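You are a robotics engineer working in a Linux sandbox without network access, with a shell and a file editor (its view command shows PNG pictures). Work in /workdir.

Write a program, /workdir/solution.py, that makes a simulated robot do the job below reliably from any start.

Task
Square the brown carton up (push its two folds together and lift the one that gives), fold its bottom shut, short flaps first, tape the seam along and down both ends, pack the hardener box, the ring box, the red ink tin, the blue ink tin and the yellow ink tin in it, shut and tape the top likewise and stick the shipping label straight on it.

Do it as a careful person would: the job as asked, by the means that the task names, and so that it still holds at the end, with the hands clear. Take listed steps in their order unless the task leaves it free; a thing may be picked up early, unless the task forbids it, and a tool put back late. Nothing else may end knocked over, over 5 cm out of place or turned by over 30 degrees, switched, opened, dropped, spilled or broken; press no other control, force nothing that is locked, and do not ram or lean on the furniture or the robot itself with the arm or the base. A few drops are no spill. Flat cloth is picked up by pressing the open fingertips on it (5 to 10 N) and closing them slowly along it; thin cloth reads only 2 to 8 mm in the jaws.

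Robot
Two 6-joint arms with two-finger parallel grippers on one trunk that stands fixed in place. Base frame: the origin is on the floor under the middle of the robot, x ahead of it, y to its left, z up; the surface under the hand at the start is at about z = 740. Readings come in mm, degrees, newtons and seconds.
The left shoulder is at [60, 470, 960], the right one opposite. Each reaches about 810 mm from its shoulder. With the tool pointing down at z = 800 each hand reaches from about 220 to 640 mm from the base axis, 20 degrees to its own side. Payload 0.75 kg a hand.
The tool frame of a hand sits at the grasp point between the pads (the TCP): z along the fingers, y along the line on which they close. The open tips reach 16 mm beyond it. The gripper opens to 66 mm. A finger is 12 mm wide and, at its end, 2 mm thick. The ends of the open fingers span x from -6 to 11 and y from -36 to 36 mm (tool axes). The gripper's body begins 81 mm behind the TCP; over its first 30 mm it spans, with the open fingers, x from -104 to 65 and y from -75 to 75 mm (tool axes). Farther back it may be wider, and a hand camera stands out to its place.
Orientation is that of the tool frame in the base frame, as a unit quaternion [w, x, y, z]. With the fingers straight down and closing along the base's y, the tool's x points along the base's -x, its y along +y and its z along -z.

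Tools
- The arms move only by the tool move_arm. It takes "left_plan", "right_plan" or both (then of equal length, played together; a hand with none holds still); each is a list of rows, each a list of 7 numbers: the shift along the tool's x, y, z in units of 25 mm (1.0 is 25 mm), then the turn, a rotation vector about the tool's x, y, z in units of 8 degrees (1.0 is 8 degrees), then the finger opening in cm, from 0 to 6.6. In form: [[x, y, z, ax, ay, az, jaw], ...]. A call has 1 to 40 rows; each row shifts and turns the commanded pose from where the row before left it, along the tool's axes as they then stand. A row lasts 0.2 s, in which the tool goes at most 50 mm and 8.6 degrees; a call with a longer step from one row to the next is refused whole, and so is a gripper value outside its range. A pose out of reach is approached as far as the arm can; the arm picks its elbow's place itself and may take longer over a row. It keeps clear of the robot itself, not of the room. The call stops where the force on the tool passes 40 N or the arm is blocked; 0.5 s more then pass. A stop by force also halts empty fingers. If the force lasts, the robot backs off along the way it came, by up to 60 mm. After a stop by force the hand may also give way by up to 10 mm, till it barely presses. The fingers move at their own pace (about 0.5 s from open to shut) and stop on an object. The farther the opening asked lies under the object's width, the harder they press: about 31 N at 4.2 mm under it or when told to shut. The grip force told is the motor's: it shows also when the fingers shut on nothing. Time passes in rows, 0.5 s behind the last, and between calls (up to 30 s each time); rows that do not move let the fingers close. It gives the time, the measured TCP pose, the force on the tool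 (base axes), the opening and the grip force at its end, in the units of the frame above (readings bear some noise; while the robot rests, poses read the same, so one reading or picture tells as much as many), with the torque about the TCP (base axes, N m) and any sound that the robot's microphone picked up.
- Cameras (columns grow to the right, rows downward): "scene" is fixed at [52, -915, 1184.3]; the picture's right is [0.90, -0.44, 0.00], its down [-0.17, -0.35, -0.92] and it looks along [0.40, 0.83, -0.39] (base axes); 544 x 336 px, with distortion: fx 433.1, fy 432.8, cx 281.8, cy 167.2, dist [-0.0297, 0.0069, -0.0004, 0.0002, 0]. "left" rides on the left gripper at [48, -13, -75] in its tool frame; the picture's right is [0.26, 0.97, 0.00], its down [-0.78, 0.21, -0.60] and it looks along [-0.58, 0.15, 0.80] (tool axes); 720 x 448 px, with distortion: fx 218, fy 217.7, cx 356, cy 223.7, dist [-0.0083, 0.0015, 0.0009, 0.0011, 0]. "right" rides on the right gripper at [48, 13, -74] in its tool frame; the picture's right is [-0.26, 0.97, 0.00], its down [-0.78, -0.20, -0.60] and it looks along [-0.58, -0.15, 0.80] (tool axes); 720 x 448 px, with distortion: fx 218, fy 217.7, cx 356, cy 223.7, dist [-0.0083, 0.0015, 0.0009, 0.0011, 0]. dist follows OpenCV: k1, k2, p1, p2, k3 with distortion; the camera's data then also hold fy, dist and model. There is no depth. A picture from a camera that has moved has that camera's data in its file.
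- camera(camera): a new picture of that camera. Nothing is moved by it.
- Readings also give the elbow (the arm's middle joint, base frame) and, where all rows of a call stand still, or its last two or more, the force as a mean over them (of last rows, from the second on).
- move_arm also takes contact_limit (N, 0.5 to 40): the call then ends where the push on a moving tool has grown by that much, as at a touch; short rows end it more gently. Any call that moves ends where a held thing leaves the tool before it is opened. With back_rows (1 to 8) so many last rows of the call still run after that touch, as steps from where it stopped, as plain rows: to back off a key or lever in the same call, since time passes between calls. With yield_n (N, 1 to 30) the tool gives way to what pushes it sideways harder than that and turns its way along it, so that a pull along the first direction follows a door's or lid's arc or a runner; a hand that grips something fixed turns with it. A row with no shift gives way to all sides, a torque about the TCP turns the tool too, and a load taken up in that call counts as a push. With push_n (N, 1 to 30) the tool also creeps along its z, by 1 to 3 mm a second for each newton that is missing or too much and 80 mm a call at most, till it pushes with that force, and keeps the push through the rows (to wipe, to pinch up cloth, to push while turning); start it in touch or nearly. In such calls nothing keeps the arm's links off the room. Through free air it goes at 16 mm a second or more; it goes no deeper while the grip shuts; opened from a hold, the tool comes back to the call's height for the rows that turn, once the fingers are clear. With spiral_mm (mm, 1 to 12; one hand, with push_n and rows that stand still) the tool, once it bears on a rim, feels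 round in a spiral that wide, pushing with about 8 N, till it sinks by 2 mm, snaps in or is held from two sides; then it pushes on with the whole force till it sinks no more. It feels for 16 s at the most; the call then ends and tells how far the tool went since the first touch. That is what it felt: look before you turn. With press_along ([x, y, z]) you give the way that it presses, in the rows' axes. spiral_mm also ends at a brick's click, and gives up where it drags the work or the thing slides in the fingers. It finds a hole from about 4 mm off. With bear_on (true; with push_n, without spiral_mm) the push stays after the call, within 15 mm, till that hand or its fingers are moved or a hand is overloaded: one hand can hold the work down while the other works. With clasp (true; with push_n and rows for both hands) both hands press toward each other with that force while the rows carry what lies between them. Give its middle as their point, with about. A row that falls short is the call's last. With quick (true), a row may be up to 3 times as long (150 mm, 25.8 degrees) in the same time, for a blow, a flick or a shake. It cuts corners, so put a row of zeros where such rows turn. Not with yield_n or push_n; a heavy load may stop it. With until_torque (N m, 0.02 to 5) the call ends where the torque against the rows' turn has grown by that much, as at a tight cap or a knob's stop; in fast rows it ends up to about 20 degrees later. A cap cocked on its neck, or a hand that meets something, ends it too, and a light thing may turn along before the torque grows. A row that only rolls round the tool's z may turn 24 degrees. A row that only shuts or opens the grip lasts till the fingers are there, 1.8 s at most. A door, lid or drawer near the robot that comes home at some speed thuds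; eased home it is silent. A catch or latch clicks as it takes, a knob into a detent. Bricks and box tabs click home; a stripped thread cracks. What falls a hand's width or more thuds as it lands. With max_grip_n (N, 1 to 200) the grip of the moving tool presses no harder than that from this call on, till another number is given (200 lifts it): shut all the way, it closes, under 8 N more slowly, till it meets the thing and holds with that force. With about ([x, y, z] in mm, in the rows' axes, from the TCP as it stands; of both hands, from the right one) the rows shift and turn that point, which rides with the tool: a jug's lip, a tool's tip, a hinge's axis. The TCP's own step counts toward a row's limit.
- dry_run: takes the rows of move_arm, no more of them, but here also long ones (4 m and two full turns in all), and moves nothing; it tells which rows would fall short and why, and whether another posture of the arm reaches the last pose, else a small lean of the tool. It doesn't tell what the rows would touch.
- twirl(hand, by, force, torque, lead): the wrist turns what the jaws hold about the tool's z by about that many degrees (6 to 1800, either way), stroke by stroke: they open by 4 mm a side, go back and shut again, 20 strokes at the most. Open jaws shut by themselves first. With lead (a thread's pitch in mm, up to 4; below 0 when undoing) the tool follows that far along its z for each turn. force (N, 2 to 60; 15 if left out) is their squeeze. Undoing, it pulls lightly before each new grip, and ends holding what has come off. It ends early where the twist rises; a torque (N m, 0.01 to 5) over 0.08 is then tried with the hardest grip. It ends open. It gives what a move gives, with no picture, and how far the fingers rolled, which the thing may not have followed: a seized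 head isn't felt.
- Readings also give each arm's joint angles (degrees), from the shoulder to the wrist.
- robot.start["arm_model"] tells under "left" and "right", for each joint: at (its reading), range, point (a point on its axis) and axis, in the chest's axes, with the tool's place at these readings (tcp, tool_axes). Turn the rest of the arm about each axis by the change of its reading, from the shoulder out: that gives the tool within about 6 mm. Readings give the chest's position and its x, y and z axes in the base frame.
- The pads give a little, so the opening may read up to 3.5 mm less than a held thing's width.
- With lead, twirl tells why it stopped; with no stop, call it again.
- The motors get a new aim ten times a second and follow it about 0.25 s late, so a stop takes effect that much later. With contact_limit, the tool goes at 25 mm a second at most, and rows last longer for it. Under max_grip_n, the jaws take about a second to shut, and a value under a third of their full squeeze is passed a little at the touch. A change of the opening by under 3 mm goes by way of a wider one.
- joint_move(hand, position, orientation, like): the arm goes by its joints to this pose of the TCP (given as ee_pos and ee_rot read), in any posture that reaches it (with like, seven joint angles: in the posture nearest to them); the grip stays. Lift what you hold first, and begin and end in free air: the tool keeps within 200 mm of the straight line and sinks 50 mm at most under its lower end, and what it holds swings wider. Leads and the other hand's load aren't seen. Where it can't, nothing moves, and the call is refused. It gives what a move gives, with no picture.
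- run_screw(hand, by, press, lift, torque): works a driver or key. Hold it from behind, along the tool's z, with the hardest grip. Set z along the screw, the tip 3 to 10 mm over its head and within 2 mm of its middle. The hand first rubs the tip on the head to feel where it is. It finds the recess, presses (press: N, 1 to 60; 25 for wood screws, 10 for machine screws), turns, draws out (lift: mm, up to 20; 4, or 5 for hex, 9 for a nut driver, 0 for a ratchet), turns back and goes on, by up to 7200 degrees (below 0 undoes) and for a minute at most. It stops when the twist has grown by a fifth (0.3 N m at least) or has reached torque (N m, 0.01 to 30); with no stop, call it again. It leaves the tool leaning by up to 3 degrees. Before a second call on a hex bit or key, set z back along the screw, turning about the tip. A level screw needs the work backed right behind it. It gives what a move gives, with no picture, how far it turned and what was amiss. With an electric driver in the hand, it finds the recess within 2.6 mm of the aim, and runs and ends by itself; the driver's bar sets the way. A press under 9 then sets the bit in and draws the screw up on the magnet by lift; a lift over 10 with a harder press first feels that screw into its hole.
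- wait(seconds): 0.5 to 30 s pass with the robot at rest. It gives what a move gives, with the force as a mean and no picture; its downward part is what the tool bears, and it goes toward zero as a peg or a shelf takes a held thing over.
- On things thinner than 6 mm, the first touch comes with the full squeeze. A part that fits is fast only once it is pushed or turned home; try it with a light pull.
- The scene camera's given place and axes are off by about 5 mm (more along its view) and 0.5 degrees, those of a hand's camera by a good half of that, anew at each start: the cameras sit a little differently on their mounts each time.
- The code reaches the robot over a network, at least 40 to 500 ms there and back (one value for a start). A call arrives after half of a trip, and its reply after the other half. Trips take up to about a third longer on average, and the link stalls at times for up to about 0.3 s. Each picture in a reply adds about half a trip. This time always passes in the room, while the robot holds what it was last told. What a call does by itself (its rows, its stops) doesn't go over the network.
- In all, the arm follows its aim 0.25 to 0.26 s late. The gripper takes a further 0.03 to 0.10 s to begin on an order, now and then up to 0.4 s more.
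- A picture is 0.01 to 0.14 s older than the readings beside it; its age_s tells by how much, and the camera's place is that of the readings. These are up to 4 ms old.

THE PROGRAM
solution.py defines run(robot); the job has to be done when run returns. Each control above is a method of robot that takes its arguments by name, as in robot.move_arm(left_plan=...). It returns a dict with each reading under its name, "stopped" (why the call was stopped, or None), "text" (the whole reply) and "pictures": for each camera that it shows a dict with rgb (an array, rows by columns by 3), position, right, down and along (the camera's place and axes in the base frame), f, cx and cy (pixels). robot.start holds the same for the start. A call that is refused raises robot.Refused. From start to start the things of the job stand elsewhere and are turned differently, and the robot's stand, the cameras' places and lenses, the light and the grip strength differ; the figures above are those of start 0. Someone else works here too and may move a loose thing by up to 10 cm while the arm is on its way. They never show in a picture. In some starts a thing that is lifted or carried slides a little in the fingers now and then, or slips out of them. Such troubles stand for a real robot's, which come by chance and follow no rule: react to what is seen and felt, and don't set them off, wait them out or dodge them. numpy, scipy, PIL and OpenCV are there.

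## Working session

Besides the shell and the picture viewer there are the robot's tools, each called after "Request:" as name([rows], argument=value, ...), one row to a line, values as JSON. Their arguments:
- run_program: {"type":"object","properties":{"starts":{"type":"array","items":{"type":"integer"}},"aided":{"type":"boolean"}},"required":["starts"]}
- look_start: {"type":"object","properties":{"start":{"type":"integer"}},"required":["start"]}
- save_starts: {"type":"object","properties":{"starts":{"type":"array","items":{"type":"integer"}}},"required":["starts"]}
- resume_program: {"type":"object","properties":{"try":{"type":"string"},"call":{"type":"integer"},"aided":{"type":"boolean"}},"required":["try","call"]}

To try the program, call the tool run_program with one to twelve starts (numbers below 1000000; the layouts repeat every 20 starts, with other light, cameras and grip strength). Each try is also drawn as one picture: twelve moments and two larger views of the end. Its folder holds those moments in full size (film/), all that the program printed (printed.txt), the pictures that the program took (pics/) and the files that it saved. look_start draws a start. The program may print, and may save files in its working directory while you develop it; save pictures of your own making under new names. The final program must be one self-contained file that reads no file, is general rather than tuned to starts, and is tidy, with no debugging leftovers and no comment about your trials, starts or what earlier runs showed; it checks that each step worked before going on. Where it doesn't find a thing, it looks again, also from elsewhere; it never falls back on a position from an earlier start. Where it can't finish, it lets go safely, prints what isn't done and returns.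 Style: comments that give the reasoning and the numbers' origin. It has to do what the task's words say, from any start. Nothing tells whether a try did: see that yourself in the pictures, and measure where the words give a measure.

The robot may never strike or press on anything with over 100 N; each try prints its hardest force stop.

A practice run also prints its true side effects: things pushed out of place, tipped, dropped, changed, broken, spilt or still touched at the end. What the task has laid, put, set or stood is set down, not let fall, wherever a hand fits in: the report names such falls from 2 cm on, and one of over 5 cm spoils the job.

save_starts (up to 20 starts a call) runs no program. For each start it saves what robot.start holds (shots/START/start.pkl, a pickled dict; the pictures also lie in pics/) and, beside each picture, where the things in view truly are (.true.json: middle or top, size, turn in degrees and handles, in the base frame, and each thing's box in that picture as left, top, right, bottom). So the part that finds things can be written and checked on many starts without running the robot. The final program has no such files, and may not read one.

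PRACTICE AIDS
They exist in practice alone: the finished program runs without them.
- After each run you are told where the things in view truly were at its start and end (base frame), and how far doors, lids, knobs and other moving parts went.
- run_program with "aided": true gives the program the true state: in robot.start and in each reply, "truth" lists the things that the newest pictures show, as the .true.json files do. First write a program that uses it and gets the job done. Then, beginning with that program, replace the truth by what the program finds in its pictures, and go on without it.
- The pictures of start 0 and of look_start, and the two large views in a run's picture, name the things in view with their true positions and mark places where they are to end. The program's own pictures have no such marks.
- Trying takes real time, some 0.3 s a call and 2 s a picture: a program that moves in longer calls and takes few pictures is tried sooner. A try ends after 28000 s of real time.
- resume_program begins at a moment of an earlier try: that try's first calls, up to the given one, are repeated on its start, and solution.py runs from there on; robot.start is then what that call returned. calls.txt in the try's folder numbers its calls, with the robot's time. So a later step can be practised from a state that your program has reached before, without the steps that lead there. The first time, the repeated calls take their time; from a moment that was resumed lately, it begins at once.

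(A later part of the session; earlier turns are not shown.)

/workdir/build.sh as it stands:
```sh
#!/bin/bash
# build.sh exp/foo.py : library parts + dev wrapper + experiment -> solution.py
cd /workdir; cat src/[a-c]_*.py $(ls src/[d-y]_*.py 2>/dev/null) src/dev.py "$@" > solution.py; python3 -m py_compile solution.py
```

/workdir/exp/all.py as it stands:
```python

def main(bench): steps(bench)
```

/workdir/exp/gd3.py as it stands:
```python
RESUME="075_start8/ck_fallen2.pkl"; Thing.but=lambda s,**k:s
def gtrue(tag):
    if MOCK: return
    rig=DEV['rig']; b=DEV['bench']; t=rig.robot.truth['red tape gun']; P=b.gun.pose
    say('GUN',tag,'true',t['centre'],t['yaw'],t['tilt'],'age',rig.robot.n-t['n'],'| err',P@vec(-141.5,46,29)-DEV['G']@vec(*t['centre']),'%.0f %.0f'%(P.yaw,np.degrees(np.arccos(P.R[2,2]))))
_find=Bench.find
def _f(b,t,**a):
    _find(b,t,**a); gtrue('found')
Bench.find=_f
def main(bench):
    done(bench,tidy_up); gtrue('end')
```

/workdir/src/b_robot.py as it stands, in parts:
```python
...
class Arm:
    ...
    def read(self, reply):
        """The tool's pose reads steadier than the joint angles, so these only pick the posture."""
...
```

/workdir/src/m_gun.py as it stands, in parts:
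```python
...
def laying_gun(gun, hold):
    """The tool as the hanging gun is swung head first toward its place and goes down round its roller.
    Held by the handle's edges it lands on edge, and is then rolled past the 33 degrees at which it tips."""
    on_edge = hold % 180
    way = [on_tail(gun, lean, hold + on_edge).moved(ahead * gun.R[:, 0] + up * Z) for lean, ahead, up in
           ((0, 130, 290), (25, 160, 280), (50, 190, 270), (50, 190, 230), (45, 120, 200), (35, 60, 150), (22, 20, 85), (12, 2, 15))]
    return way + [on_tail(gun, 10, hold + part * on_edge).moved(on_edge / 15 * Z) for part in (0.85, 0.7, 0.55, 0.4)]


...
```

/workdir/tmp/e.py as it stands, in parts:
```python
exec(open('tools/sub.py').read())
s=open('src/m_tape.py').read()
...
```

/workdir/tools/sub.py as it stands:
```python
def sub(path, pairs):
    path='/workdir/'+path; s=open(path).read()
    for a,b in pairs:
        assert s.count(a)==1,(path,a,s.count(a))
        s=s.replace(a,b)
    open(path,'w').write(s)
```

```bash
cd /workdir && grep -v -E "\. look|options|\. find" runs/080_start8/dev.txt | cut -c1-170 | head -40
```

```text
[96 255s]  . pick the tape gun up 10.20 0 180 0 [ 15.3   8.5 291. ] [  29.    5.  123.   -0.   52. -151.]
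[99 264s]  . tape gun 0.01 [ 0.1 -1.3  0. ]
[108 288s] GUN found true [521.0, -152.0, 827.0] 78.00 90 age 0 | err [1.5 4.1 3.6] 77 91
[108 288s]  . pick the tape gun up 15.00 0 180 0 [-97.8 -57.5 148. ] [10. 15. 95. 45. 61.  2.]
[111 297s]  . tape gun 0.62 [-3.3  2.   0. ]
[117 310s]  . lay the tape gun down 19.50 P[ 641. -571.  740.]z[0.0, 0.0, 1.0]y15 [-12.  25.  54.  -0. 101. 153.]
[132 357s] GUN found true [510.0, -565.0, 776.0] 18.00 4 age 0 | err [-1.2 -1.  -0.1] 18 3
[135 366s]  . tape gun 0.60 [-1.3 -1.   0. ]
[145 379s]  . gun in hand 0.90 [-204.7   32.4   20.5] 49.38 [141.4  32.  148.5] [0. 0. 0.]
[149 383s]  . gun in hand 0.86 [-205.5   32.2   20.8] 49.72 [140.8  31.4 150.2] [0. 0. 0.]
[151 387s] gun down: L err[-1.3  1.2  3.2] F[ 0. -0.  1.] w66 R err[2.6 0.3 4.2] F[-8.  3. 10.] w22 | C[ 409. -370.  749.] y-97.9 W 2?/2 B 0? 0 0? -0 T 0 -0? -0 0
[155 391s]  . tape gun 0.37 [16.6 -1.5  0. ]
[164 414s] GUN found true [508.0, -591.0, 773.0] 14.00 7 age 0 | err [-2.8 -1.3 -0.1] 14 6
[167 423s]  . tape gun 0.58 [-1.8 -1.7  0. ]
[176 435s]  . gun in hand 0.83 [-206.4   32.3   20.3] 51.41 [137.2  32.  154.7] [0. 0. 0.]
[179 437s]  . gun in hand 0.85 [-206.3   32.4   20. ] 51.73 [136.4  32.  155.2] [0. 0. 0.]
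[181 442s] gun down: L err[-1.3  1.2  3.2] F[-0.  0.  0.] w66 R err[ 2.  -0.3  3.9] F[-6.  2. 11.] w22 | C[ 410. -370.  749.] y-98.2 W 2?/2 B 0? 0 0? -0 T 0? -0 -0 0
[185 445s]  . tape gun 0.35 [12.9 -1.7  0. ]
[196 474s] GUN found true [509.0, -591.0, 773.0] 14.00 7 age 0 | err [-2.3 -1.5  0.5] 14 6
[199 483s]  . tape gun 0.61 [-1.5  0.4  0. ]
[206 492s]  . gun in hand 0.86 [-204.    32.2   22.9] 49.99 [137.4  32.7 150.9] [0. 0. 0.]
[210 496s]  . gun in hand 0.90 [-203.8   32.3   22.7] 50.12 [137.1  32.7 151. ] [0. 0. 0.]
[212 501s] gun down: L err[-1.3  1.2  3.2] F[-0. -0. -1.] w66 R err[ 3.5 -0.4  3.8] F[-8.  2. 12.] w22 | C[ 410. -370.  749.] y-98.2 W 2?/2 B 0? 0 0? -0 T 0? -0 -0 0
[216 504s]  . tape gun 0.35 [16.   1.3  0. ]
[227 533s] GUN found true [509.0, -591.0, 774.0] 14.00 7 age 0 | err [-1.5 -0.8 -1.3] 15 6
[227 533s] GUN end true [509.0, -591.0, 774.0] 14.00 7 age 0 | err [-1.5 -0.8 -1.3] 15 6
```

```bash
cd /workdir && sed -i 's/075_start8\/ck_fallen2/075_start3\/ck_fallen1/' exp/gd3.py; ./build.sh exp/gd3.py
```

```text
(no output)
```

Request:
resume_program(try="075_start3", call=144, aided=true)

```text
start 3: the program ran to its end; ended at 608 s after 66 calls; force stops 0; side effects: none; picture: runs/081_start3/film.png
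truly, at the start (base frame, mm): brown carton middle [388.0, -225.0, 742.0], turned -77.0 degrees; hardener box middle [424.0, 220.0, 756.0], turned 122.0 degrees; brown carton inside top [344.0, -235.0, 823.0], turned -77.0 degrees; ring box middle [447.0, -31.0, 752.0], turned -15.0 degrees; ink tin middle [331.0, -44.0, 760.0], turned -61.0 degrees; ink tin middle [311.0, 73.0, 760.0], turned -17.0 degrees; ink tin middle [397.0, 89.0, 760.0], turned -13.0 degrees; shipping label middle [556.0, 157.0, 815.0], turned -74.0 degrees; brown carton left wall middle [381.0, -196.0, 748.0], turned to 2.0 degrees (shut 90.0, open 0.0); brown carton left top flap middle [466.0, -176.0, 748.0], turned to 0.0 degrees (shut 90.0, open 0.0); brown carton front top flap middle [476.0, -204.0, 742.0], turned to 0.0 degrees (shut 90.0, open 0.0); brown carton left bottom flap middle [295.0, -216.0, 748.0], turned to 0.0 degrees (shut 90.0, open 0.0); brown carton front bottom flap middle [299.0, -246.0, 742.0], turned to 0.0 degrees (shut 90.0, open 0.0); brown carton back wall middle [424.0, -381.0, 751.0], turned to 178.0 degrees (shut 90.0, open 0.0); brown carton back top flap middle [513.0, -360.0, 751.0], turned to 0.0 degrees (shut 90.0, open 0.0); brown carton back bottom flap middle [336.0, -402.0, 751.0], turned to 0.0 degrees (shut 90.0, open 0.0)
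truly, at the end (base frame, mm): brown carton middle [314.0, -199.0, 742.0], turned -109.0 degrees; hardener box middle [424.0, 220.0, 756.0], turned 122.0 degrees; brown carton inside top [272.0, -185.0, 823.0], turned -109.0 degrees; ring box middle [447.0, -31.0, 752.0], turned -15.0 degrees; ink tin middle [331.0, -44.0, 760.0], turned -61.0 degrees; ink tin middle [311.0, 73.0, 760.0], turned -17.0 degrees; ink tin middle [397.0, 89.0, 760.0], turned -13.0 degrees; shipping label middle [556.0, 157.0, 815.0], turned -74.0 degrees; red tape gun middle [553.0, -547.0, 769.0], turned 13.0 degrees; brown carton right top flap middle [336.0, -407.0, 744.0], turned to -0.1 degrees (shut 90.0, open 0.0); brown carton back top flap middle [349.0, -380.0, 751.0], turned to 0.5 degrees (shut 90.0, open 0.0); brown carton back wall middle [263.0, -351.0, 751.0], turned to 178.0 degrees (shut 90.0, open 0.0); brown carton front top flap middle [401.0, -228.0, 742.0], turned to 0.0 degrees (shut 90.0, open 0.0); brown carton left top flap middle [407.0, -199.0, 748.0], turned to 0.3 degrees (shut 90.0, open 0.0); label feeder middle [581.0, 164.0, 777.0], turned -74.0 degrees; brown carton back bottom flap middle [176.0, -321.0, 751.0], turned to 0.0 degrees (shut 90.0, open 0.0)
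truly, parts that move: brown carton left wall turns from 90 (shut) to 0 (open) degrees: 2 at the start, 2 to 2 on the way, 2 at the end; brown carton left top flap turns from 90 (shut) to 0 (open) degrees: 0 at the start, 0 to 1 on the way, 0.3 at the end; brown carton front top flap turns from 90 (shut) to 0 (open) degrees: 0 at the start, -0.7 to 0.1 on the way, 0 at the end; brown carton left bottom flap turns from 90 (shut) to 0 (open) degrees: 0 at the start, 0 to 0 on the way, -0 at the end; brown carton front bottom flap turns from 90 (shut) to 0 (open) degrees: 0 at the start, 0 to 0.1 on the way, 0.1 at the end; brown carton back wall turns from 90 (shut) to 0 (open) degrees: 178 at the start, 178 to 178 on the way, 178 at the end; brown carton back top flap turns from 90 (shut) to 0 (open) degrees: 0 at the start, 0 to 0.6 on the way, 0.5 at the end; brown carton back bottom flap turns from 90 (shut) to 0 (open) degrees: 0 at the start, 0 to 0 on the way, 0 at the end
```

```bash
cd /workdir && grep -v -E "\. look|options|\. find" runs/081_start3/dev.txt | cut -c1-150 | head -30
```

```text
[144 439s]  . pick the tape gun up 10.20 0 180 0 [  4.    1.9 291. ] [  26.    8.  119.   -0.   53. -154.]
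[147 448s]  . tape gun 0.02 [-0.8 -0.2  0. ]
[150 456s] GUN found true [503.0, -258.0, 789.0] 85.00 90 age 0 | err [-2.  -1.9  7. ] 85 90
[150 456s]  . pick the tape gun up 11.38 0 270 0 [-64.6 -17.3 287.5] [ 15.  25.  92.  -0.  63. 110.]
[153 465s]  . tape gun 0.60 [-0.7  0.2  0. ]
[160 482s]  . lay the tape gun down 11.38 P[ 546. -794.  740.]z[0.0, 0.0, 1.0]y-45 [-27.  29.  47.  -0. 104.  18.]
[171 517s] GUN found true [367.0, -500.0, 776.0] 129.00 2 age 0 | err [4.  4.8 0.3] 130 3
[171 517s]  . pick the tape gun up 12.97 -20 180 0 [-31.5   7.5 286. ] [ -4.   6. 126. -22.  35.  63.]
[174 528s]  . tape gun 0.83 [-0.4  1.8  0. ]
[180 544s]  . lay the tape gun down 12.97 P[ 641. -571.  740.]z[0.0, 0.0, 1.0]y15 [-12.  25.  54.  -0. 101. 153.]
[189 574s] GUN found true [492.0, -561.0, 769.0] 14.00 0 age 0 | err [-0.4 -0.7  0. ] 15 0
[192 582s]  . tape gun 0.79 [ 1.6 -0.9  0. ]
[200 594s]  . gun in hand 0.92 [-201.5   33.2   19.8] 51.10 [135.8  31.  149.7] [0. 0. 0.]
[204 598s]  . gun in hand 0.82 [-201.5   33.1   19.7] 51.58 [134.5  30.5 151. ] [0. 0. 0.]
[206 603s] gun down: L err[-1.4  2.7  3.6] F[ 0. -0.  0.] w66 R err[1.8 2.4 0. ] F[-5.  0.  8.] w22 | C[ 301. -292.  749.] y-101.6 W 2?/2? B -0 -0? 0?
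[210 607s]  . tape gun 0.88 [4.3 6.8 0. ]
[210 607s] GUN end true [553.0, -547.0, 769.0] 13.00 0 age 0 | err [ 1.2 -0.  -1.1] 14 1
```

```bash
cd /workdir && python3 - <<'EOF'
exec(open('tools/sub.py').read())
sub('src/m_gun.py',[('hold + on_edge','hold - on_edge'),('hold + part * on_edge','hold - part * on_edge'),
("Held by the handle's edges it lands on edge, and is then rolled past the 33 degrees at which it tips.","Held by the handle's edges it lands on its roll's rim, and is then rolled over till it tips.")])
EOF
./build.sh exp/all.py && cat tools/s.sh tools/mockall.sh && timeout 500 python3 tools/mock.py -q 15 | tail -5
```

```text
#!/bin/bash
# s.sh run : checkpoints and troubles
for d in /workdir/runs/$1*; do echo "== $(basename $d)"; grep -E 'CHECKPOINT|TROUBLE|stopped|Traceback|Error|thud|line [0-9]' $d/dev.txt | grep -v 'left the tool' | sed -E 's/^\[([0-9]+) [0-9]+s\] CHECKPOINT (\w+) .*/\2:\1/; s/<run_path>.//' | cut -c1-200 | tr '\n' ' '; echo; done; date +%T
#!/bin/bash
cd /workdir; (python3 tools/mock.py -q 0 1 2 3 4 5 6 7 8 9 > tmp/a.txt & python3 tools/mock.py -q 10 11 12 13 14 15 16 17 18 19 > tmp/b.txt; wait)
cat tmp/a.txt tmp/b.txt | grep -v '^  File\|^    [~a-km-z^]\|^$\|^ *[~^]' | sed 's/mock: robot time//; s/^    low: //' | awk '{printf "%s%s", $0, (/cpu/ ? "\n" : "; ")}'
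    low: slide the carton along -4.0
    low: stand the carton on end 5.5
    low: way in 5.6
done
15 mock: robot time 810 s, 328 calls, 146 pics, cpu 82.4 s
```

Request:
run_program(starts=[35,36,37,38,39,51,52,53])

```text
start 35: the program ran to its end; ended at 1014 s after 600 calls; force stops 0; side effects: none; picture: runs/082_start35/film.png
truly, at the start (base frame, mm): brown carton middle [416.0, -191.0, 742.0], turned -125.0 degrees; hardener box middle [533.0, 260.0, 756.0], turned 163.0 degrees; brown carton inside top [379.0, -166.0, 823.0], turned -125.0 degrees; ring box middle [372.0, 65.0, 752.0], turned -57.0 degrees; ink tin middle [281.0, 41.0, 760.0], turned 86.0 degrees; ink tin middle [303.0, 280.0, 760.0], turned 174.0 degrees; ink tin middle [326.0, 170.0, 760.0], turned -109.0 degrees; shipping label middle [514.0, 59.0, 815.0], turned -101.0 degrees; brown carton left wall middle [433.0, -167.0, 748.0], turned to 2.0 degrees (shut 90.0, open 0.0); brown carton left bottom flap middle [361.0, -117.0, 748.0], turned to 0.0 degrees (shut 90.0, open 0.0); brown carton front bottom flap middle [341.0, -139.0, 742.0], turned to 0.0 degrees (shut 90.0, open 0.0); brown carton left top flap middle [505.0, -216.0, 748.0], turned to 0.0 degrees (shut 90.0, open 0.0); brown carton back wall middle [325.0, -323.0, 751.0], turned to 178.0 degrees (shut 90.0, open 0.0); brown carton front top flap middle [491.0, -243.0, 742.0], turned to 0.0 degrees (shut 90.0, open 0.0); brown carton back bottom flap middle [250.0, -271.0, 751.0], turned to 0.0 degrees (shut 90.0, open 0.0); brown carton back top flap middle [400.0, -375.0, 751.0], turned to 0.0 degrees (shut 90.0, open 0.0)
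truly, at the end (base frame, mm): brown carton middle [334.0, -162.0, 792.0], turned 154.0 degrees; shipping label middle [388.0, -50.0, 845.0], turned -115.0 degrees; brown carton front top flap middle [351.0, -125.0, 843.0], turned to 90.3 degrees (shut 90.0, open 0.0); brown carton left top flap middle [433.0, -119.0, 839.0], turned to 90.4 degrees (shut 90.0, open 0.0); brown carton back top flap middle [387.0, -51.0, 843.0], turned to 90.3 degrees (shut 90.0, open 0.0); brown carton right top flap middle [305.0, -57.0, 837.0], turned to 93.5 degrees (shut 90.0, open 0.0); brown carton left wall middle [470.0, -136.0, 792.0], turned to 89.9 degrees (shut 90.0, open 0.0); brown carton right wall middle [268.0, -40.0, 792.0], turned to 89.9 degrees (shut 90.0, open 0.0); brown carton back wall middle [404.0, -14.0, 792.0], turned to 90.1 degrees (shut 90.0, open 0.0); label feeder middle [539.0, 54.0, 777.0], turned -101.0 degrees
truly, parts that move: brown carton left wall turns from 90 (shut) to 0 (open) degrees: 2 at the start, 2 to 135 on the way, 89.9 at the end; brown carton left bottom flap turns from 90 (shut) to 0 (open) degrees: 0 at the start, 0 to 166.3 on the way, 89.8 at the end; brown carton front bottom flap turns from 90 (shut) to 0 (open) degrees: 0 at the start, 0 to 90.7 on the way, 90 at the end; brown carton left top flap turns from 90 (shut) to 0 (open) degrees: 0 at the start, 0 to 146.1 on the way, 90.4 at the end; brown carton back wall turns from 90 (shut) to 0 (open) degrees: 178 at the start, 45 to 178 on the way, 90.1 at the end; brown carton front top flap turns from 90 (shut) to 0 (open) degrees: 0 at the start, -53.4 to 90.5 on the way, 90.3 at the end; brown carton back bottom flap turns from 90 (shut) to 0 (open) degrees: 0 at the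 start, 0 to 90.7 on the way, 90 at the end; brown carton back top flap turns from 90 (shut) to 0 (open) degrees: 0 at the start, -53.6 to 90.5 on the way, 90.3 at the end
done

start 36: the program ran to its end; ended at 921 s after 532 calls; force stops 1, the hardest at 42 N; side effects: none; picture: runs/082_start36/film.png
truly, at the start (base frame, mm): brown carton middle [330.0, -170.0, 742.0], turned -90.0 degrees; hardener box middle [370.0, 192.0, 756.0], turned 105.0 degrees; brown carton inside top [285.0, -170.0, 823.0], turned -90.0 degrees; ring box middle [361.0, -20.0, 752.0], turned 10.0 degrees; ink tin middle [222.0, 5.0, 760.0], turned -2.0 degrees; ink tin middle [228.0, 90.0, 760.0], turned -2.0 degrees; ink tin middle [259.0, 260.0, 760.0], turned -158.0 degrees; shipping label middle [470.0, 60.0, 815.0], turned -90.0 degrees; brown carton left wall middle [330.0, -140.0, 748.0], turned to 2.0 degrees (shut 90.0, open 0.0); brown carton left bottom flap middle [243.0, -140.0, 748.0], turned to 0.0 degrees (shut 90.0, open 0.0); label feeder middle [496.0, 60.0, 777.0], turned -90.0 degrees; brown carton front bottom flap middle [239.0, -170.0, 742.0], turned to 0.0 degrees (shut 90.0, open 0.0); brown carton left top flap middle [417.0, -140.0, 748.0], turned to 0.0 degrees (shut 90.0, open 0.0); brown carton front top flap middle [421.0, -170.0, 742.0], turned to 0.0 degrees (shut 90.0, open 0.0); brown carton back wall middle [330.0, -330.0, 751.0], turned to 178.0 degrees (shut 90.0, open 0.0); brown carton back bottom flap middle [239.0, -330.0, 751.0], turned to 0.0 degrees (shut 90.0, open 0.0)
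truly, at the end (base frame, mm): brown carton middle [286.0, -132.0, 792.0], turned 150.0 degrees; ring box middle [348.0, -108.0, 759.0], turned -120.0 degrees; ink tin middle [284.0, -93.0, 766.0], turned -44.0 degrees; ink tin middle [308.0, -44.0, 767.0], turned -67.0 degrees; shipping label middle [470.0, 61.0, 815.0], turned -90.0 degrees; brown carton right top flap middle [229.0, -5.0, 880.0], turned to -0.0 degrees (shut 90.0, open 0.0); brown carton back top flap middle [375.0, 25.0, 880.0], turned to -24.2 degrees (shut 90.0, open 0.0); brown carton front top flap middle [277.0, -148.0, 879.0], turned to -27.2 degrees (shut 90.0, open 0.0); brown carton back wall middle [366.0, 11.0, 792.0], turned to 90.6 degrees (shut 90.0, open 0.0); brown carton right wall middle [229.0, -5.0, 792.0], turned to 89.4 degrees (shut 90.0, open 0.0); brown carton left top flap middle [423.0, -116.0, 880.0], turned to 1.1 degrees (shut 90.0, open 0.0); brown carton right bottom flap middle [265.0, -25.0, 746.0], turned to 89.9 degrees (shut 90.0, open 0.0); brown carton back bottom flap middle [346.0, -24.0, 742.0], turned to 90.2 degrees (shut 90.0, open 0.0); brown carton front bottom flap middle [306.0, -96.0, 742.0], turned to 90.2 degrees (shut 90.0, open 0.0); brown carton left wall middle [423.0, -116.0, 792.0], turned to 89.4 degrees (shut 90.0, open 0.0); brown carton left bottom flap middle [388.0, -96.0, 746.0], turned to 89.9 degrees (shut 90.0, open 0.0)
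truly, parts that move: brown carton left wall turns from 90 (shut) to 0 (open) degrees: 2 at the start, 2 to 115.8 on the way, 89.4 at the end; brown carton left bottom flap turns from 90 (shut) to 0 (open) degrees: 0 at the start, 0 to 157.6 on the way, 89.9 at the end; brown carton front bottom flap turns from 90 (shut) to 0 (open) degrees: 0 at the start, -1.5 to 90.5 on the way, 90.2 at the end; brown carton left top flap turns from 90 (shut) to 0 (open) degrees: 0 at the start, 0 to 1.3 on the way, 1.1 at the end; brown carton front top flap turns from 90 (shut) to 0 (open) degrees: 0 at the start, -56.7 to 2 on the way, -27.2 at the end; brown carton back wall turns from 90 (shut) to 0 (open) degrees: 178 at the start, 45 to 178 on the way, 90.6 at the end; brown carton back bottom flap turns from 90 (shut) to 0 (open) degrees: 0 at the start, -1.5 to 90.6 on the way, 90.2 at the end; brown carton back top flap turns from 90 (shut) to 0 (open) degrees: 0 at the start, -50.4 to 0.7 on the way, -24.2 at the end
Trouble: the left arm does not reach that far.
Trouble: the left arm does not reach that far.
Trouble: the left arm does not reach that far.
Trouble: the left arm does not reach that far.
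NOT DONE packed

start 37: the program ran to its end; ended at 1046 s after 612 calls; force stops 0; side effects: none; picture: runs/082_start37/film.png
truly, at the start (base frame, mm): brown carton middle [424.0, -214.0, 742.0], turned -100.0 degrees; hardener box middle [329.0, 229.0, 756.0], turned -44.0 degrees; brown carton inside top [380.0, -205.0, 823.0], turned -100.0 degrees; ring box middle [438.0, -19.0, 752.0], turned 91.0 degrees; ink tin middle [344.0, -17.0, 760.0], turned -18.0 degrees; ink tin middle [465.0, 111.0, 760.0], turned -159.0 degrees; ink tin middle [382.0, 102.0, 760.0], turned -82.0 degrees; shipping label middle [549.0, 61.0, 815.0], turned -91.0 degrees; brown carton left wall middle [430.0, -184.0, 748.0], turned to 2.0 degrees (shut 90.0, open 0.0); brown carton back wall middle [395.0, -371.0, 751.0], turned to 178.0 degrees (shut 90.0, open 0.0); brown carton left bottom flap middle [344.0, -168.0, 748.0], turned to 0.0 degrees (shut 90.0, open 0.0); brown carton front bottom flap middle [334.0, -197.0, 742.0], turned to 0.0 degrees (shut 90.0, open 0.0); brown carton back bottom flap middle [305.0, -354.0, 751.0], turned to 0.0 degrees (shut 90.0, open 0.0); brown carton left top flap middle [516.0, -200.0, 748.0], turned to 0.0 degrees (shut 90.0, open 0.0); brown carton front top flap middle [514.0, -230.0, 742.0], turned to 0.0 degrees (shut 90.0, open 0.0); brown carton back top flap middle [485.0, -387.0, 751.0], turned to 0.0 degrees (shut 90.0, open 0.0)
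truly, at the end (base frame, mm): brown carton middle [330.0, -163.0, 792.0], turned 151.0 degrees; shipping label middle [386.0, -56.0, 845.0], turned -119.0 degrees; brown carton front top flap middle [350.0, -127.0, 843.0], turned to 90.3 degrees (shut 90.0, open 0.0); brown carton left top flap middle [434.0, -125.0, 839.0], turned to 90.0 degrees (shut 90.0, open 0.0); brown carton back top flap middle [392.0, -57.0, 843.0], turned to 90.3 degrees (shut 90.0, open 0.0); brown carton right top flap middle [308.0, -59.0, 837.0], turned to 93.5 degrees (shut 90.0, open 0.0); brown carton left wall middle [469.0, -146.0, 792.0], turned to 91.1 degrees (shut 90.0, open 0.0); brown carton right wall middle [273.0, -38.0, 792.0], turned to 91.1 degrees (shut 90.0, open 0.0); brown carton back wall middle [412.0, -21.0, 792.0], turned to 88.9 degrees (shut 90.0, open 0.0); label feeder middle [575.0, 60.0, 777.0], turned -91.0 degrees
truly, parts that move: brown carton left wall turns from 90 (shut) to 0 (open) degrees: 2 at the start, 2 to 135 on the way, 91.1 at the end; brown carton back wall turns from 90 (shut) to 0 (open) degrees: 178 at the start, 45 to 178 on the way, 88.9 at the end; brown carton left bottom flap turns from 90 (shut) to 0 (open) degrees: 0 at the start, 0 to 165.3 on the way, 89.8 at the end; brown carton front bottom flap turns from 90 (shut) to 0 (open) degrees: 0 at the start, -1.4 to 90.5 on the way, 90 at the end; brown carton back bottom flap turns from 90 (shut) to 0 (open) degrees: 0 at the start, -1.3 to 90.6 on the way, 90 at the end; brown carton left top flap turns from 90 (shut) to 0 (open) degrees: 0 at the start, 0 to 146.1 on the way, 90 at the end; brown carton front top flap turns from 90 (shut) to 0 (open) degrees: 0 at the start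, -53.2 to 90.4 on the way, 90.3 at the end; brown carton back top flap turns from 90 (shut) to 0 (open) degrees: 0 at the start, -54.4 to 90.4 on the way, 90.3 at the end
done

start 38: the program ran to its end; ended at 1155 s after 670 calls; force stops 0; side effects: none; picture: runs/082_start38/film.png
truly, at the start (base frame, mm): brown carton middle [304.0, -153.0, 742.0], turned -92.0 degrees; hardener box middle [335.0, 230.0, 756.0], turned 79.0 degrees; brown carton inside top [260.0, -151.0, 823.0], turned -92.0 degrees; ring box middle [304.0, 92.0, 752.0], turned -8.0 degrees; ink tin middle [260.0, 15.0, 760.0], turned 6.0 degrees; ink tin middle [219.0, 92.0, 760.0], turned 3.0 degrees; ink tin middle [246.0, 203.0, 760.0], turned -6.0 degrees; shipping label middle [490.0, 101.0, 815.0], turned -114.0 degrees; brown carton left wall middle [305.0, -123.0, 748.0], turned to 2.0 degrees (shut 90.0, open 0.0); brown carton left top flap middle [393.0, -127.0, 748.0], turned to 0.0 degrees (shut 90.0, open 0.0); brown carton front top flap middle [395.0, -157.0, 742.0], turned to 0.0 degrees (shut 90.0, open 0.0); brown carton left bottom flap middle [218.0, -120.0, 748.0], turned to 0.0 degrees (shut 90.0, open 0.0); brown carton front bottom flap middle [213.0, -149.0, 742.0], turned to 0.0 degrees (shut 90.0, open 0.0); label feeder middle [513.0, 90.0, 777.0], turned -114.0 degrees; brown carton back wall middle [298.0, -313.0, 751.0], turned to 178.0 degrees (shut 90.0, open 0.0); brown carton back top flap middle [389.0, -317.0, 751.0], turned to 0.0 degrees (shut 90.0, open 0.0)
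truly, at the end (base frame, mm): brown carton middle [332.0, -169.0, 792.0], turned 152.0 degrees; shipping label middle [388.0, -59.0, 845.0], turned -118.0 degrees; brown carton front top flap middle [351.0, -133.0, 843.0], turned to 90.2 degrees (shut 90.0, open 0.0); brown carton left top flap middle [433.0, -130.0, 839.0], turned to 90.0 degrees (shut 90.0, open 0.0); brown carton right top flap middle [308.0, -62.0, 838.0], turned to 91.1 degrees (shut 90.0, open 0.0); brown carton back top flap middle [389.0, -60.0, 843.0], turned to 90.3 degrees (shut 90.0, open 0.0); brown carton right wall middle [272.0, -43.0, 792.0], turned to 89.3 degrees (shut 90.0, open 0.0); brown carton left wall middle [469.0, -149.0, 792.0], turned to 89.3 degrees (shut 90.0, open 0.0); brown carton back wall middle [408.0, -24.0, 792.0], turned to 90.7 degrees (shut 90.0, open 0.0); label feeder middle [513.0, 90.0, 777.0], turned -114.0 degrees; carton leaflet middle [704.0, -247.0, 873.0], turned -90.0 degrees
truly, parts that move: brown carton left wall turns from 90 (shut) to 0 (open) degrees: 2 at the start, 2 to 135 on the way, 89.3 at the end; brown carton left top flap turns from 90 (shut) to 0 (open) degrees: 0 at the start, 0 to 146.2 on the way, 90 at the end; brown carton front top flap turns from 90 (shut) to 0 (open) degrees: 0 at the start, -56.5 to 90.4 on the way, 90.2 at the end; brown carton left bottom flap turns from 90 (shut) to 0 (open) degrees: 0 at the start, 0 to 166.9 on the way, 89.8 at the end; brown carton front bottom flap turns from 90 (shut) to 0 (open) degrees: 0 at the start, -1.5 to 90.7 on the way, 90 at the end; brown carton back wall turns from 90 (shut) to 0 (open) degrees: 178 at the start, 45 to 178 on the way, 90.7 at the end; brown carton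 back top flap turns from 90 (shut) to 0 (open) degrees: 0 at the start, -53.9 to 90.4 on the way, 90.3 at the end; brown carton right top flap turns from 90 (shut) to 0 (open) degrees: -0 at the start, -0 to 163.6 on the way, 91.1 at the end
Trouble: the tape gun slipped out of the hand.
done

start 39: the program ran to its end; ended at 1008 s after 594 calls; force stops 0; side effects: none; picture: runs/082_start39/film.png
truly, at the start (base frame, mm): brown carton middle [383.0, -134.0, 742.0], turned -87.0 degrees; hardener box middle [385.0, 304.0, 756.0], turned 80.0 degrees; brown carton inside top [339.0, -136.0, 823.0], turned -87.0 degrees; ring box middle [368.0, 128.0, 752.0], turned -78.0 degrees; ink tin middle [255.0, 55.0, 760.0], turned 9.0 degrees; ink tin middle [287.0, 146.0, 760.0], turned -3.0 degrees; ink tin middle [297.0, 237.0, 760.0], turned 158.0 degrees; shipping label middle [541.0, 66.0, 815.0], turned -118.0 degrees; brown carton left bottom flap middle [294.0, -108.0, 748.0], turned to 0.0 degrees (shut 90.0, open 0.0); brown carton left wall middle [382.0, -103.0, 748.0], turned to 2.0 degrees (shut 90.0, open 0.0); brown carton front bottom flap middle [292.0, -138.0, 742.0], turned to 0.0 degrees (shut 90.0, open 0.0); brown carton left top flap middle [469.0, -99.0, 748.0], turned to 0.0 degrees (shut 90.0, open 0.0); brown carton front top flap middle [474.0, -129.0, 742.0], turned to 0.0 degrees (shut 90.0, open 0.0); label feeder middle [564.0, 54.0, 777.0], turned -118.0 degrees; brown carton back wall middle [392.0, -293.0, 751.0], turned to 178.0 degrees (shut 90.0, open 0.0); brown carton back bottom flap middle [300.0, -298.0, 751.0], turned to 0.0 degrees (shut 90.0, open 0.0)
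truly, at the end (base frame, mm): brown carton middle [327.0, -166.0, 792.0], turned 152.0 degrees; shipping label middle [385.0, -55.0, 845.0], turned -119.0 degrees; brown carton front top flap middle [346.0, -130.0, 843.0], turned to 90.5 degrees (shut 90.0, open 0.0); brown carton left top flap middle [428.0, -127.0, 837.0], turned to 92.5 degrees (shut 90.0, open 0.0); brown carton back top flap middle [385.0, -58.0, 843.0], turned to 90.4 degrees (shut 90.0, open 0.0); brown carton right top flap middle [302.0, -60.0, 835.0], turned to 96.2 degrees (shut 90.0, open 0.0); brown carton left wall middle [464.0, -147.0, 792.0], turned to 89.9 degrees (shut 90.0, open 0.0); brown carton right wall middle [267.0, -41.0, 792.0], turned to 89.9 degrees (shut 90.0, open 0.0); brown carton back wall middle [404.0, -22.0, 792.0], turned to 90.1 degrees (shut 90.0, open 0.0); label feeder middle [564.0, 54.0, 777.0], turned -118.0 degrees; red tape gun middle [426.0, -479.0, 769.0], turned 20.0 degrees
truly, parts that move: brown carton left bottom flap turns from 90 (shut) to 0 (open) degrees: 0 at the start, 0 to 165.4 on the way, 89.8 at the end; brown carton left wall turns from 90 (shut) to 0 (open) degrees: 2 at the start, 2 to 135 on the way, 89.9 at the end; brown carton front bottom flap turns from 90 (shut) to 0 (open) degrees: 0 at the start, 0 to 90.8 on the way, 90 at the end; brown carton left top flap turns from 90 (shut) to 0 (open) degrees: 0 at the start, 0 to 146.1 on the way, 92.5 at the end; brown carton front top flap turns from 90 (shut) to 0 (open) degrees: 0 at the start, -53.6 to 90.7 on the way, 90.5 at the end; brown carton back wall turns from 90 (shut) to 0 (open) degrees: 178 at the start, 45 to 178 on the way, 90.1 at the end; brown carton back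 bottom flap turns from 90 (shut) to 0 (open) degrees: 0 at the start, 0 to 90.8 on the way, 90.1 at the end; brown carton back top flap turns from 90 (shut) to 0 (open) degrees: 0 at the start, -54.2 to 90.7 on the way, 90.4 at the end
done

start 51: the program ran to its end; ended at 1475 s after 752 calls; force stops 0; side effects: none; picture: runs/082_start51/film.png
truly, at the start (base frame, mm): brown carton middle [390.0, -197.0, 742.0], turned -100.0 degrees; hardener box middle [402.0, 226.0, 756.0], turned -50.0 degrees; brown carton inside top [347.0, -190.0, 823.0], turned -100.0 degrees; ring box middle [452.0, -10.0, 752.0], turned 116.0 degrees; ink tin middle [309.0, 8.0, 760.0], turned 4.0 degrees; ink tin middle [329.0, 106.0, 760.0], turned 0.0 degrees; ink tin middle [557.0, 173.0, 760.0], turned 135.0 degrees; shipping label middle [591.0, 19.0, 815.0], turned -95.0 degrees; brown carton left wall middle [396.0, -167.0, 748.0], turned to 2.0 degrees (shut 90.0, open 0.0); brown carton left bottom flap middle [309.0, -153.0, 748.0], turned to 0.0 degrees (shut 90.0, open 0.0); brown carton front bottom flap middle [300.0, -182.0, 742.0], turned to 0.0 degrees (shut 90.0, open 0.0); brown carton back wall middle [363.0, -355.0, 751.0], turned to 178.0 degrees (shut 90.0, open 0.0); brown carton back bottom flap middle [273.0, -339.0, 751.0], turned to 0.0 degrees (shut 90.0, open 0.0); brown carton left top flap middle [482.0, -182.0, 748.0], turned to 0.0 degrees (shut 90.0, open 0.0); brown carton front top flap middle [480.0, -213.0, 742.0], turned to 0.0 degrees (shut 90.0, open 0.0); brown carton right wall middle [358.0, -385.0, 745.0], turned to 2.0 degrees (shut 90.0, open 0.0)
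truly, at the end (base frame, mm): brown carton middle [331.0, -164.0, 792.0], turned 152.0 degrees; shipping label middle [387.0, -57.0, 845.0], turned -118.0 degrees; brown carton front top flap middle [350.0, -129.0, 843.0], turned to 90.6 degrees (shut 90.0, open 0.0); brown carton left top flap middle [432.0, -126.0, 835.0], turned to 96.3 degrees (shut 90.0, open 0.0); brown carton right top flap middle [306.0, -58.0, 834.0], turned to 96.7 degrees (shut 90.0, open 0.0); brown carton back top flap middle [388.0, -55.0, 843.0], turned to 90.6 degrees (shut 90.0, open 0.0); brown carton left wall middle [468.0, -145.0, 792.0], turned to 89.5 degrees (shut 90.0, open 0.0); brown carton right wall middle [270.0, -39.0, 792.0], turned to 89.5 degrees (shut 90.0, open 0.0); brown carton back wall middle [407.0, -20.0, 792.0], turned to 90.5 degrees (shut 90.0, open 0.0)
truly, parts that move: brown carton left wall turns from 90 (shut) to 0 (open) degrees: 2 at the start, 2 to 113.9 on the way, 89.5 at the end; brown carton left bottom flap turns from 90 (shut) to 0 (open) degrees: 0 at the start, 0 to 165.8 on the way, 89.7 at the end; brown carton front bottom flap turns from 90 (shut) to 0 (open) degrees: 0 at the start, -1.5 to 90.7 on the way, 90 at the end; brown carton back wall turns from 90 (shut) to 0 (open) degrees: 178 at the start, 45 to 178 on the way, 90.5 at the end; brown carton back bottom flap turns from 90 (shut) to 0 (open) degrees: 0 at the start, -1.5 to 90.7 on the way, 90 at the end; brown carton left top flap turns from 90 (shut) to 0 (open) degrees: 0 at the start, 0 to 159.8 on the way, 96.3 at the end; brown carton front top flap turns from 90 (shut) to 0 (open) degrees: 0 at the start, -54.2 to 90.7 on the way, 90.6 at the end; brown carton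 right wall turns from 90 (shut) to 0 (open) degrees: 2 at the start, 2 to 135 on the way, 89.5 at the end
done

start 52: the program ran to its end; ended at 1299 s after 704 calls; force stops 0; side effects: none; picture: runs/082_start52/film.png
truly, at the start (base frame, mm): brown carton middle [480.0, -120.0, 742.0], turned -90.0 degrees; hardener box middle [488.0, 245.0, 756.0], turned 80.0 degrees; brown carton inside top [435.0, -120.0, 823.0], turned -90.0 degrees; ring box middle [475.0, 65.0, 752.0], turned -86.0 degrees; ink tin middle [372.0, 55.0, 760.0], turned -2.0 degrees; ink tin middle [378.0, 140.0, 760.0], turned -2.0 degrees; ink tin middle [370.0, 224.0, 760.0], turned -2.0 degrees; shipping label middle [620.0, 110.0, 815.0], turned -90.0 degrees; brown carton left bottom flap middle [393.0, -90.0, 748.0], turned to 0.0 degrees (shut 90.0, open 0.0); brown carton front bottom flap middle [389.0, -120.0, 742.0], turned to 0.0 degrees (shut 90.0, open 0.0); brown carton left wall middle [480.0, -90.0, 748.0], turned to 2.0 degrees (shut 90.0, open 0.0); brown carton back bottom flap middle [389.0, -280.0, 751.0], turned to 0.0 degrees (shut 90.0, open 0.0); brown carton left top flap middle [567.0, -90.0, 748.0], turned to 0.0 degrees (shut 90.0, open 0.0); brown carton right bottom flap middle [393.0, -310.0, 745.0], turned to -0.0 degrees (shut 90.0, open 0.0); brown carton back wall middle [480.0, -280.0, 751.0], turned to 178.0 degrees (shut 90.0, open 0.0); brown carton front top flap middle [571.0, -120.0, 742.0], turned to 0.0 degrees (shut 90.0, open 0.0)
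truly, at the end (base frame, mm): brown carton middle [366.0, -132.0, 792.0], turned 156.0 degrees; shipping label middle [416.0, -25.0, 845.0], turned -114.0 degrees; brown carton front top flap middle [383.0, -95.0, 843.0], turned to 90.3 degrees (shut 90.0, open 0.0); brown carton left top flap middle [467.0, -86.0, 839.0], turned to 90.0 degrees (shut 90.0, open 0.0); brown carton back top flap middle [420.0, -21.0, 843.0], turned to 90.3 degrees (shut 90.0, open 0.0); brown carton right top flap middle [336.0, -30.0, 836.0], turned to 94.8 degrees (shut 90.0, open 0.0); brown carton left wall middle [503.0, -103.0, 792.0], turned to 91.2 degrees (shut 90.0, open 0.0); brown carton right wall middle [299.0, -12.0, 792.0], turned to 91.2 degrees (shut 90.0, open 0.0); brown carton back wall middle [436.0, 16.0, 792.0], turned to 88.8 degrees (shut 90.0, open 0.0)
truly, parts that move: brown carton left bottom flap turns from 90 (shut) to 0 (open) degrees: 0 at the start, 0 to 166.7 on the way, 89.7 at the end; brown carton front bottom flap turns from 90 (shut) to 0 (open) degrees: 0 at the start, -1.5 to 90.5 on the way, 90 at the end; brown carton left wall turns from 90 (shut) to 0 (open) degrees: 2 at the start, 2 to 118.4 on the way, 91.2 at the end; brown carton back bottom flap turns from 90 (shut) to 0 (open) degrees: 0 at the start, -1.5 to 90.6 on the way, 90 at the end; brown carton left top flap turns from 90 (shut) to 0 (open) degrees: 0 at the start, 0 to 146.4 on the way, 90 at the end; brown carton right bottom flap turns from 90 (shut) to 0 (open) degrees: -0 at the start, -0 to 163.1 on the way, 89.7 at the end; brown carton back wall turns from 90 (shut) to 0 (open) degrees: 178 at the start, 45 to 178 on the way, 88.8 at the end; brown carton front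 top flap turns from 90 (shut) to 0 (open) degrees: 0 at the start, -56.3 to 90.5 on the way, 90.3 at the end
Trouble: an arm was stopped on its way (stopped in row 9 (left hand): the held thing left the tool; the commanded pose is now the measured one).
Trouble: the left arm does not reach that far.
Trouble: an arm was stopped on its way (stopped in row 40 (right hand): the held thing left the tool; the commanded pose is now the measured one).
done

start 53: the program ran to its end; ended at 1226 s after 660 calls; force stops 0; side effects: none; picture: runs/082_start53/film.png
truly, at the start (base frame, mm): brown carton middle [385.0, -213.0, 742.0], turned -72.0 degrees; hardener box middle [375.0, 151.0, 756.0], turned -86.0 degrees; brown carton inside top [343.0, -227.0, 823.0], turned -72.0 degrees; ring box middle [403.0, 8.0, 752.0], turned 100.0 degrees; ink tin middle [302.0, 32.0, 760.0], turned 6.0 degrees; ink tin middle [480.0, 153.0, 760.0], turned -160.0 degrees; ink tin middle [288.0, 199.0, 760.0], turned 2.0 degrees; shipping label middle [525.0, 30.0, 815.0], turned -108.0 degrees; brown carton left wall middle [376.0, -184.0, 748.0], turned to 2.0 degrees (shut 90.0, open 0.0); brown carton left bottom flap middle [293.0, -211.0, 748.0], turned to 0.0 degrees (shut 90.0, open 0.0); brown carton front bottom flap middle [299.0, -241.0, 742.0], turned to 0.0 degrees (shut 90.0, open 0.0); brown carton back wall middle [435.0, -365.0, 751.0], turned to 178.0 degrees (shut 90.0, open 0.0); brown carton left top flap middle [459.0, -157.0, 748.0], turned to 0.0 degrees (shut 90.0, open 0.0); brown carton front top flap middle [472.0, -184.0, 742.0], turned to 0.0 degrees (shut 90.0, open 0.0); brown carton back bottom flap middle [348.0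, -393.0, 751.0], turned to 0.0 degrees (shut 90.0, open 0.0); brown carton back top flap middle [522.0, -336.0, 751.0], turned to 0.0 degrees (shut 90.0, open 0.0)
truly, at the end (base frame, mm): brown carton middle [341.0, -157.0, 792.0], turned 152.0 degrees; shipping label middle [397.0, -45.0, 845.0], turned -117.0 degrees; brown carton front top flap middle [360.0, -121.0, 843.0], turned to 90.1 degrees (shut 90.0, open 0.0); brown carton left top flap middle [439.0, -118.0, 839.0], turned to 90.4 degrees (shut 90.0, open 0.0); brown carton back top flap middle [392.0, -46.0, 843.0], turned to 90.3 degrees (shut 90.0, open 0.0); brown carton right top flap middle [313.0, -49.0, 835.0], turned to 96.5 degrees (shut 90.0, open 0.0); brown carton left wall middle [475.0, -135.0, 792.0], turned to 87.6 degrees (shut 90.0, open 0.0); brown carton right wall middle [277.0, -32.0, 792.0], turned to 87.6 degrees (shut 90.0, open 0.0); brown carton back wall middle [411.0, -10.0, 792.0], turned to 92.4 degrees (shut 90.0, open 0.0); label feeder middle [551.0, 20.0, 777.0], turned -106.0 degrees
truly, parts that move: brown carton left wall turns from 90 (shut) to 0 (open) degrees: 2 at the start, 2 to 135 on the way, 87.6 at the end; brown carton left bottom flap turns from 90 (shut) to 0 (open) degrees: 0 at the start, 0 to 166.3 on the way, 89.7 at the end; brown carton front bottom flap turns from 90 (shut) to 0 (open) degrees: 0 at the start, -1.5 to 90.5 on the way, 90 at the end; brown carton back wall turns from 90 (shut) to 0 (open) degrees: 178 at the start, 45 to 178 on the way, 92.4 at the end; brown carton left top flap turns from 90 (shut) to 0 (open) degrees: 0 at the start, 0 to 146.3 on the way, 90.4 at the end; brown carton front top flap turns from 90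 (shut) to 0 (open) degrees: 0 at the start, -55.7 to 90.3 on the way, 90.1 at the end; brown carton back bottom flap turns from 90 (shut) to 0 (open) degrees: 0 at the start, -1.5 to 90.5 on the way, 90 at the end; brown carton back top flap turns from 90 (shut) to 0 (open) degrees: 0 at the start, -54.3 to 90.5 on the way, 90.3 at the end
done
```

```bash
cd /workdir && tools/s.sh 082
```

```text
== 082_start35
survey:25 clear:78 square:110 stood:135 short:153 long:179 taped:256 upright:282 flared:306 packed:421 short2:440 long2:470 taped2:548 label:585 pressed:600 tidy:600 
== 082_start36
survey:25 clear:96 [107 176s] stopped: stopped in row 30 (right hand): the force on the tool passed its limit at 42 N (the readings are from after the stop); the commanded pose is now the measured one square:166 stood:191 short:209 long:235 taped:317 upright:339 flared:365 [439 796s] TROUBLE line  done pack pack_item set_down move Trouble: the left arm does not reach that far [464 828s] TROUBLE line  done pack pack_item set_down move Trouble: the left arm does not reach that far [501 881s] TROUBLE line  done pack pack_item set_down move Trouble: the left arm does not reach that far [528 916s] TROUBLE line  done pack pack_item set_down move Trouble: the left arm does not reach that far 
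== 082_start37
survey:25 clear:96 square:127 stood:152 short:169 long:201 taped:278 upright:304 flared:326 packed:441 short2:459 long2:486 taped2:563 label:598 pressed:612 tidy:612 
== 082_start38
survey:25 clear:111 square:142 stood:167 short:185 long:214 taped:292 upright:318 flared:342 packed:466 short2:484 long2:511 [521 884s] TROUBLE line  done tape_end take_gun grasp_gun sight_gun Slipped: the tape gun slipped out of the hand taped2:626 label:659 pressed:670 tidy:670 
== 082_start39
survey:25 clear:87 square:119 stood:144 short:161 long:191 taped:269 upright:291 flared:313 packed:430 short2:448 long2:475 taped2:548 label:583 pressed:594 tidy:594 
== 082_start51
survey:25 clear:109 square:140 stood:184 short:202 long:228 taped:399 upright:425 flared:450 packed:568 short2:605 long2:633 taped2:708 label:740 pressed:752 tidy:752 
== 082_start52
survey:25 clear:95 square:127 stood:171 short:188 long:218 taped:299 upright:321 flared:345 [417 771s] TROUBLE line  done pack pack_item set_down move Trouble: the left arm does not reach that far packed:493 short2:511 long2:539 [599 1092s] heard thud taped2:652 label:689 pressed:704 tidy:704 
== 082_start53
survey:25 clear:117 square:149 stood:174 short:192 long:220 taped:298 upright:324 flared:349 packed:484 short2:502 long2:530 taped2:608 label:645 pressed:660 tidy:660 
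02:21:11
```

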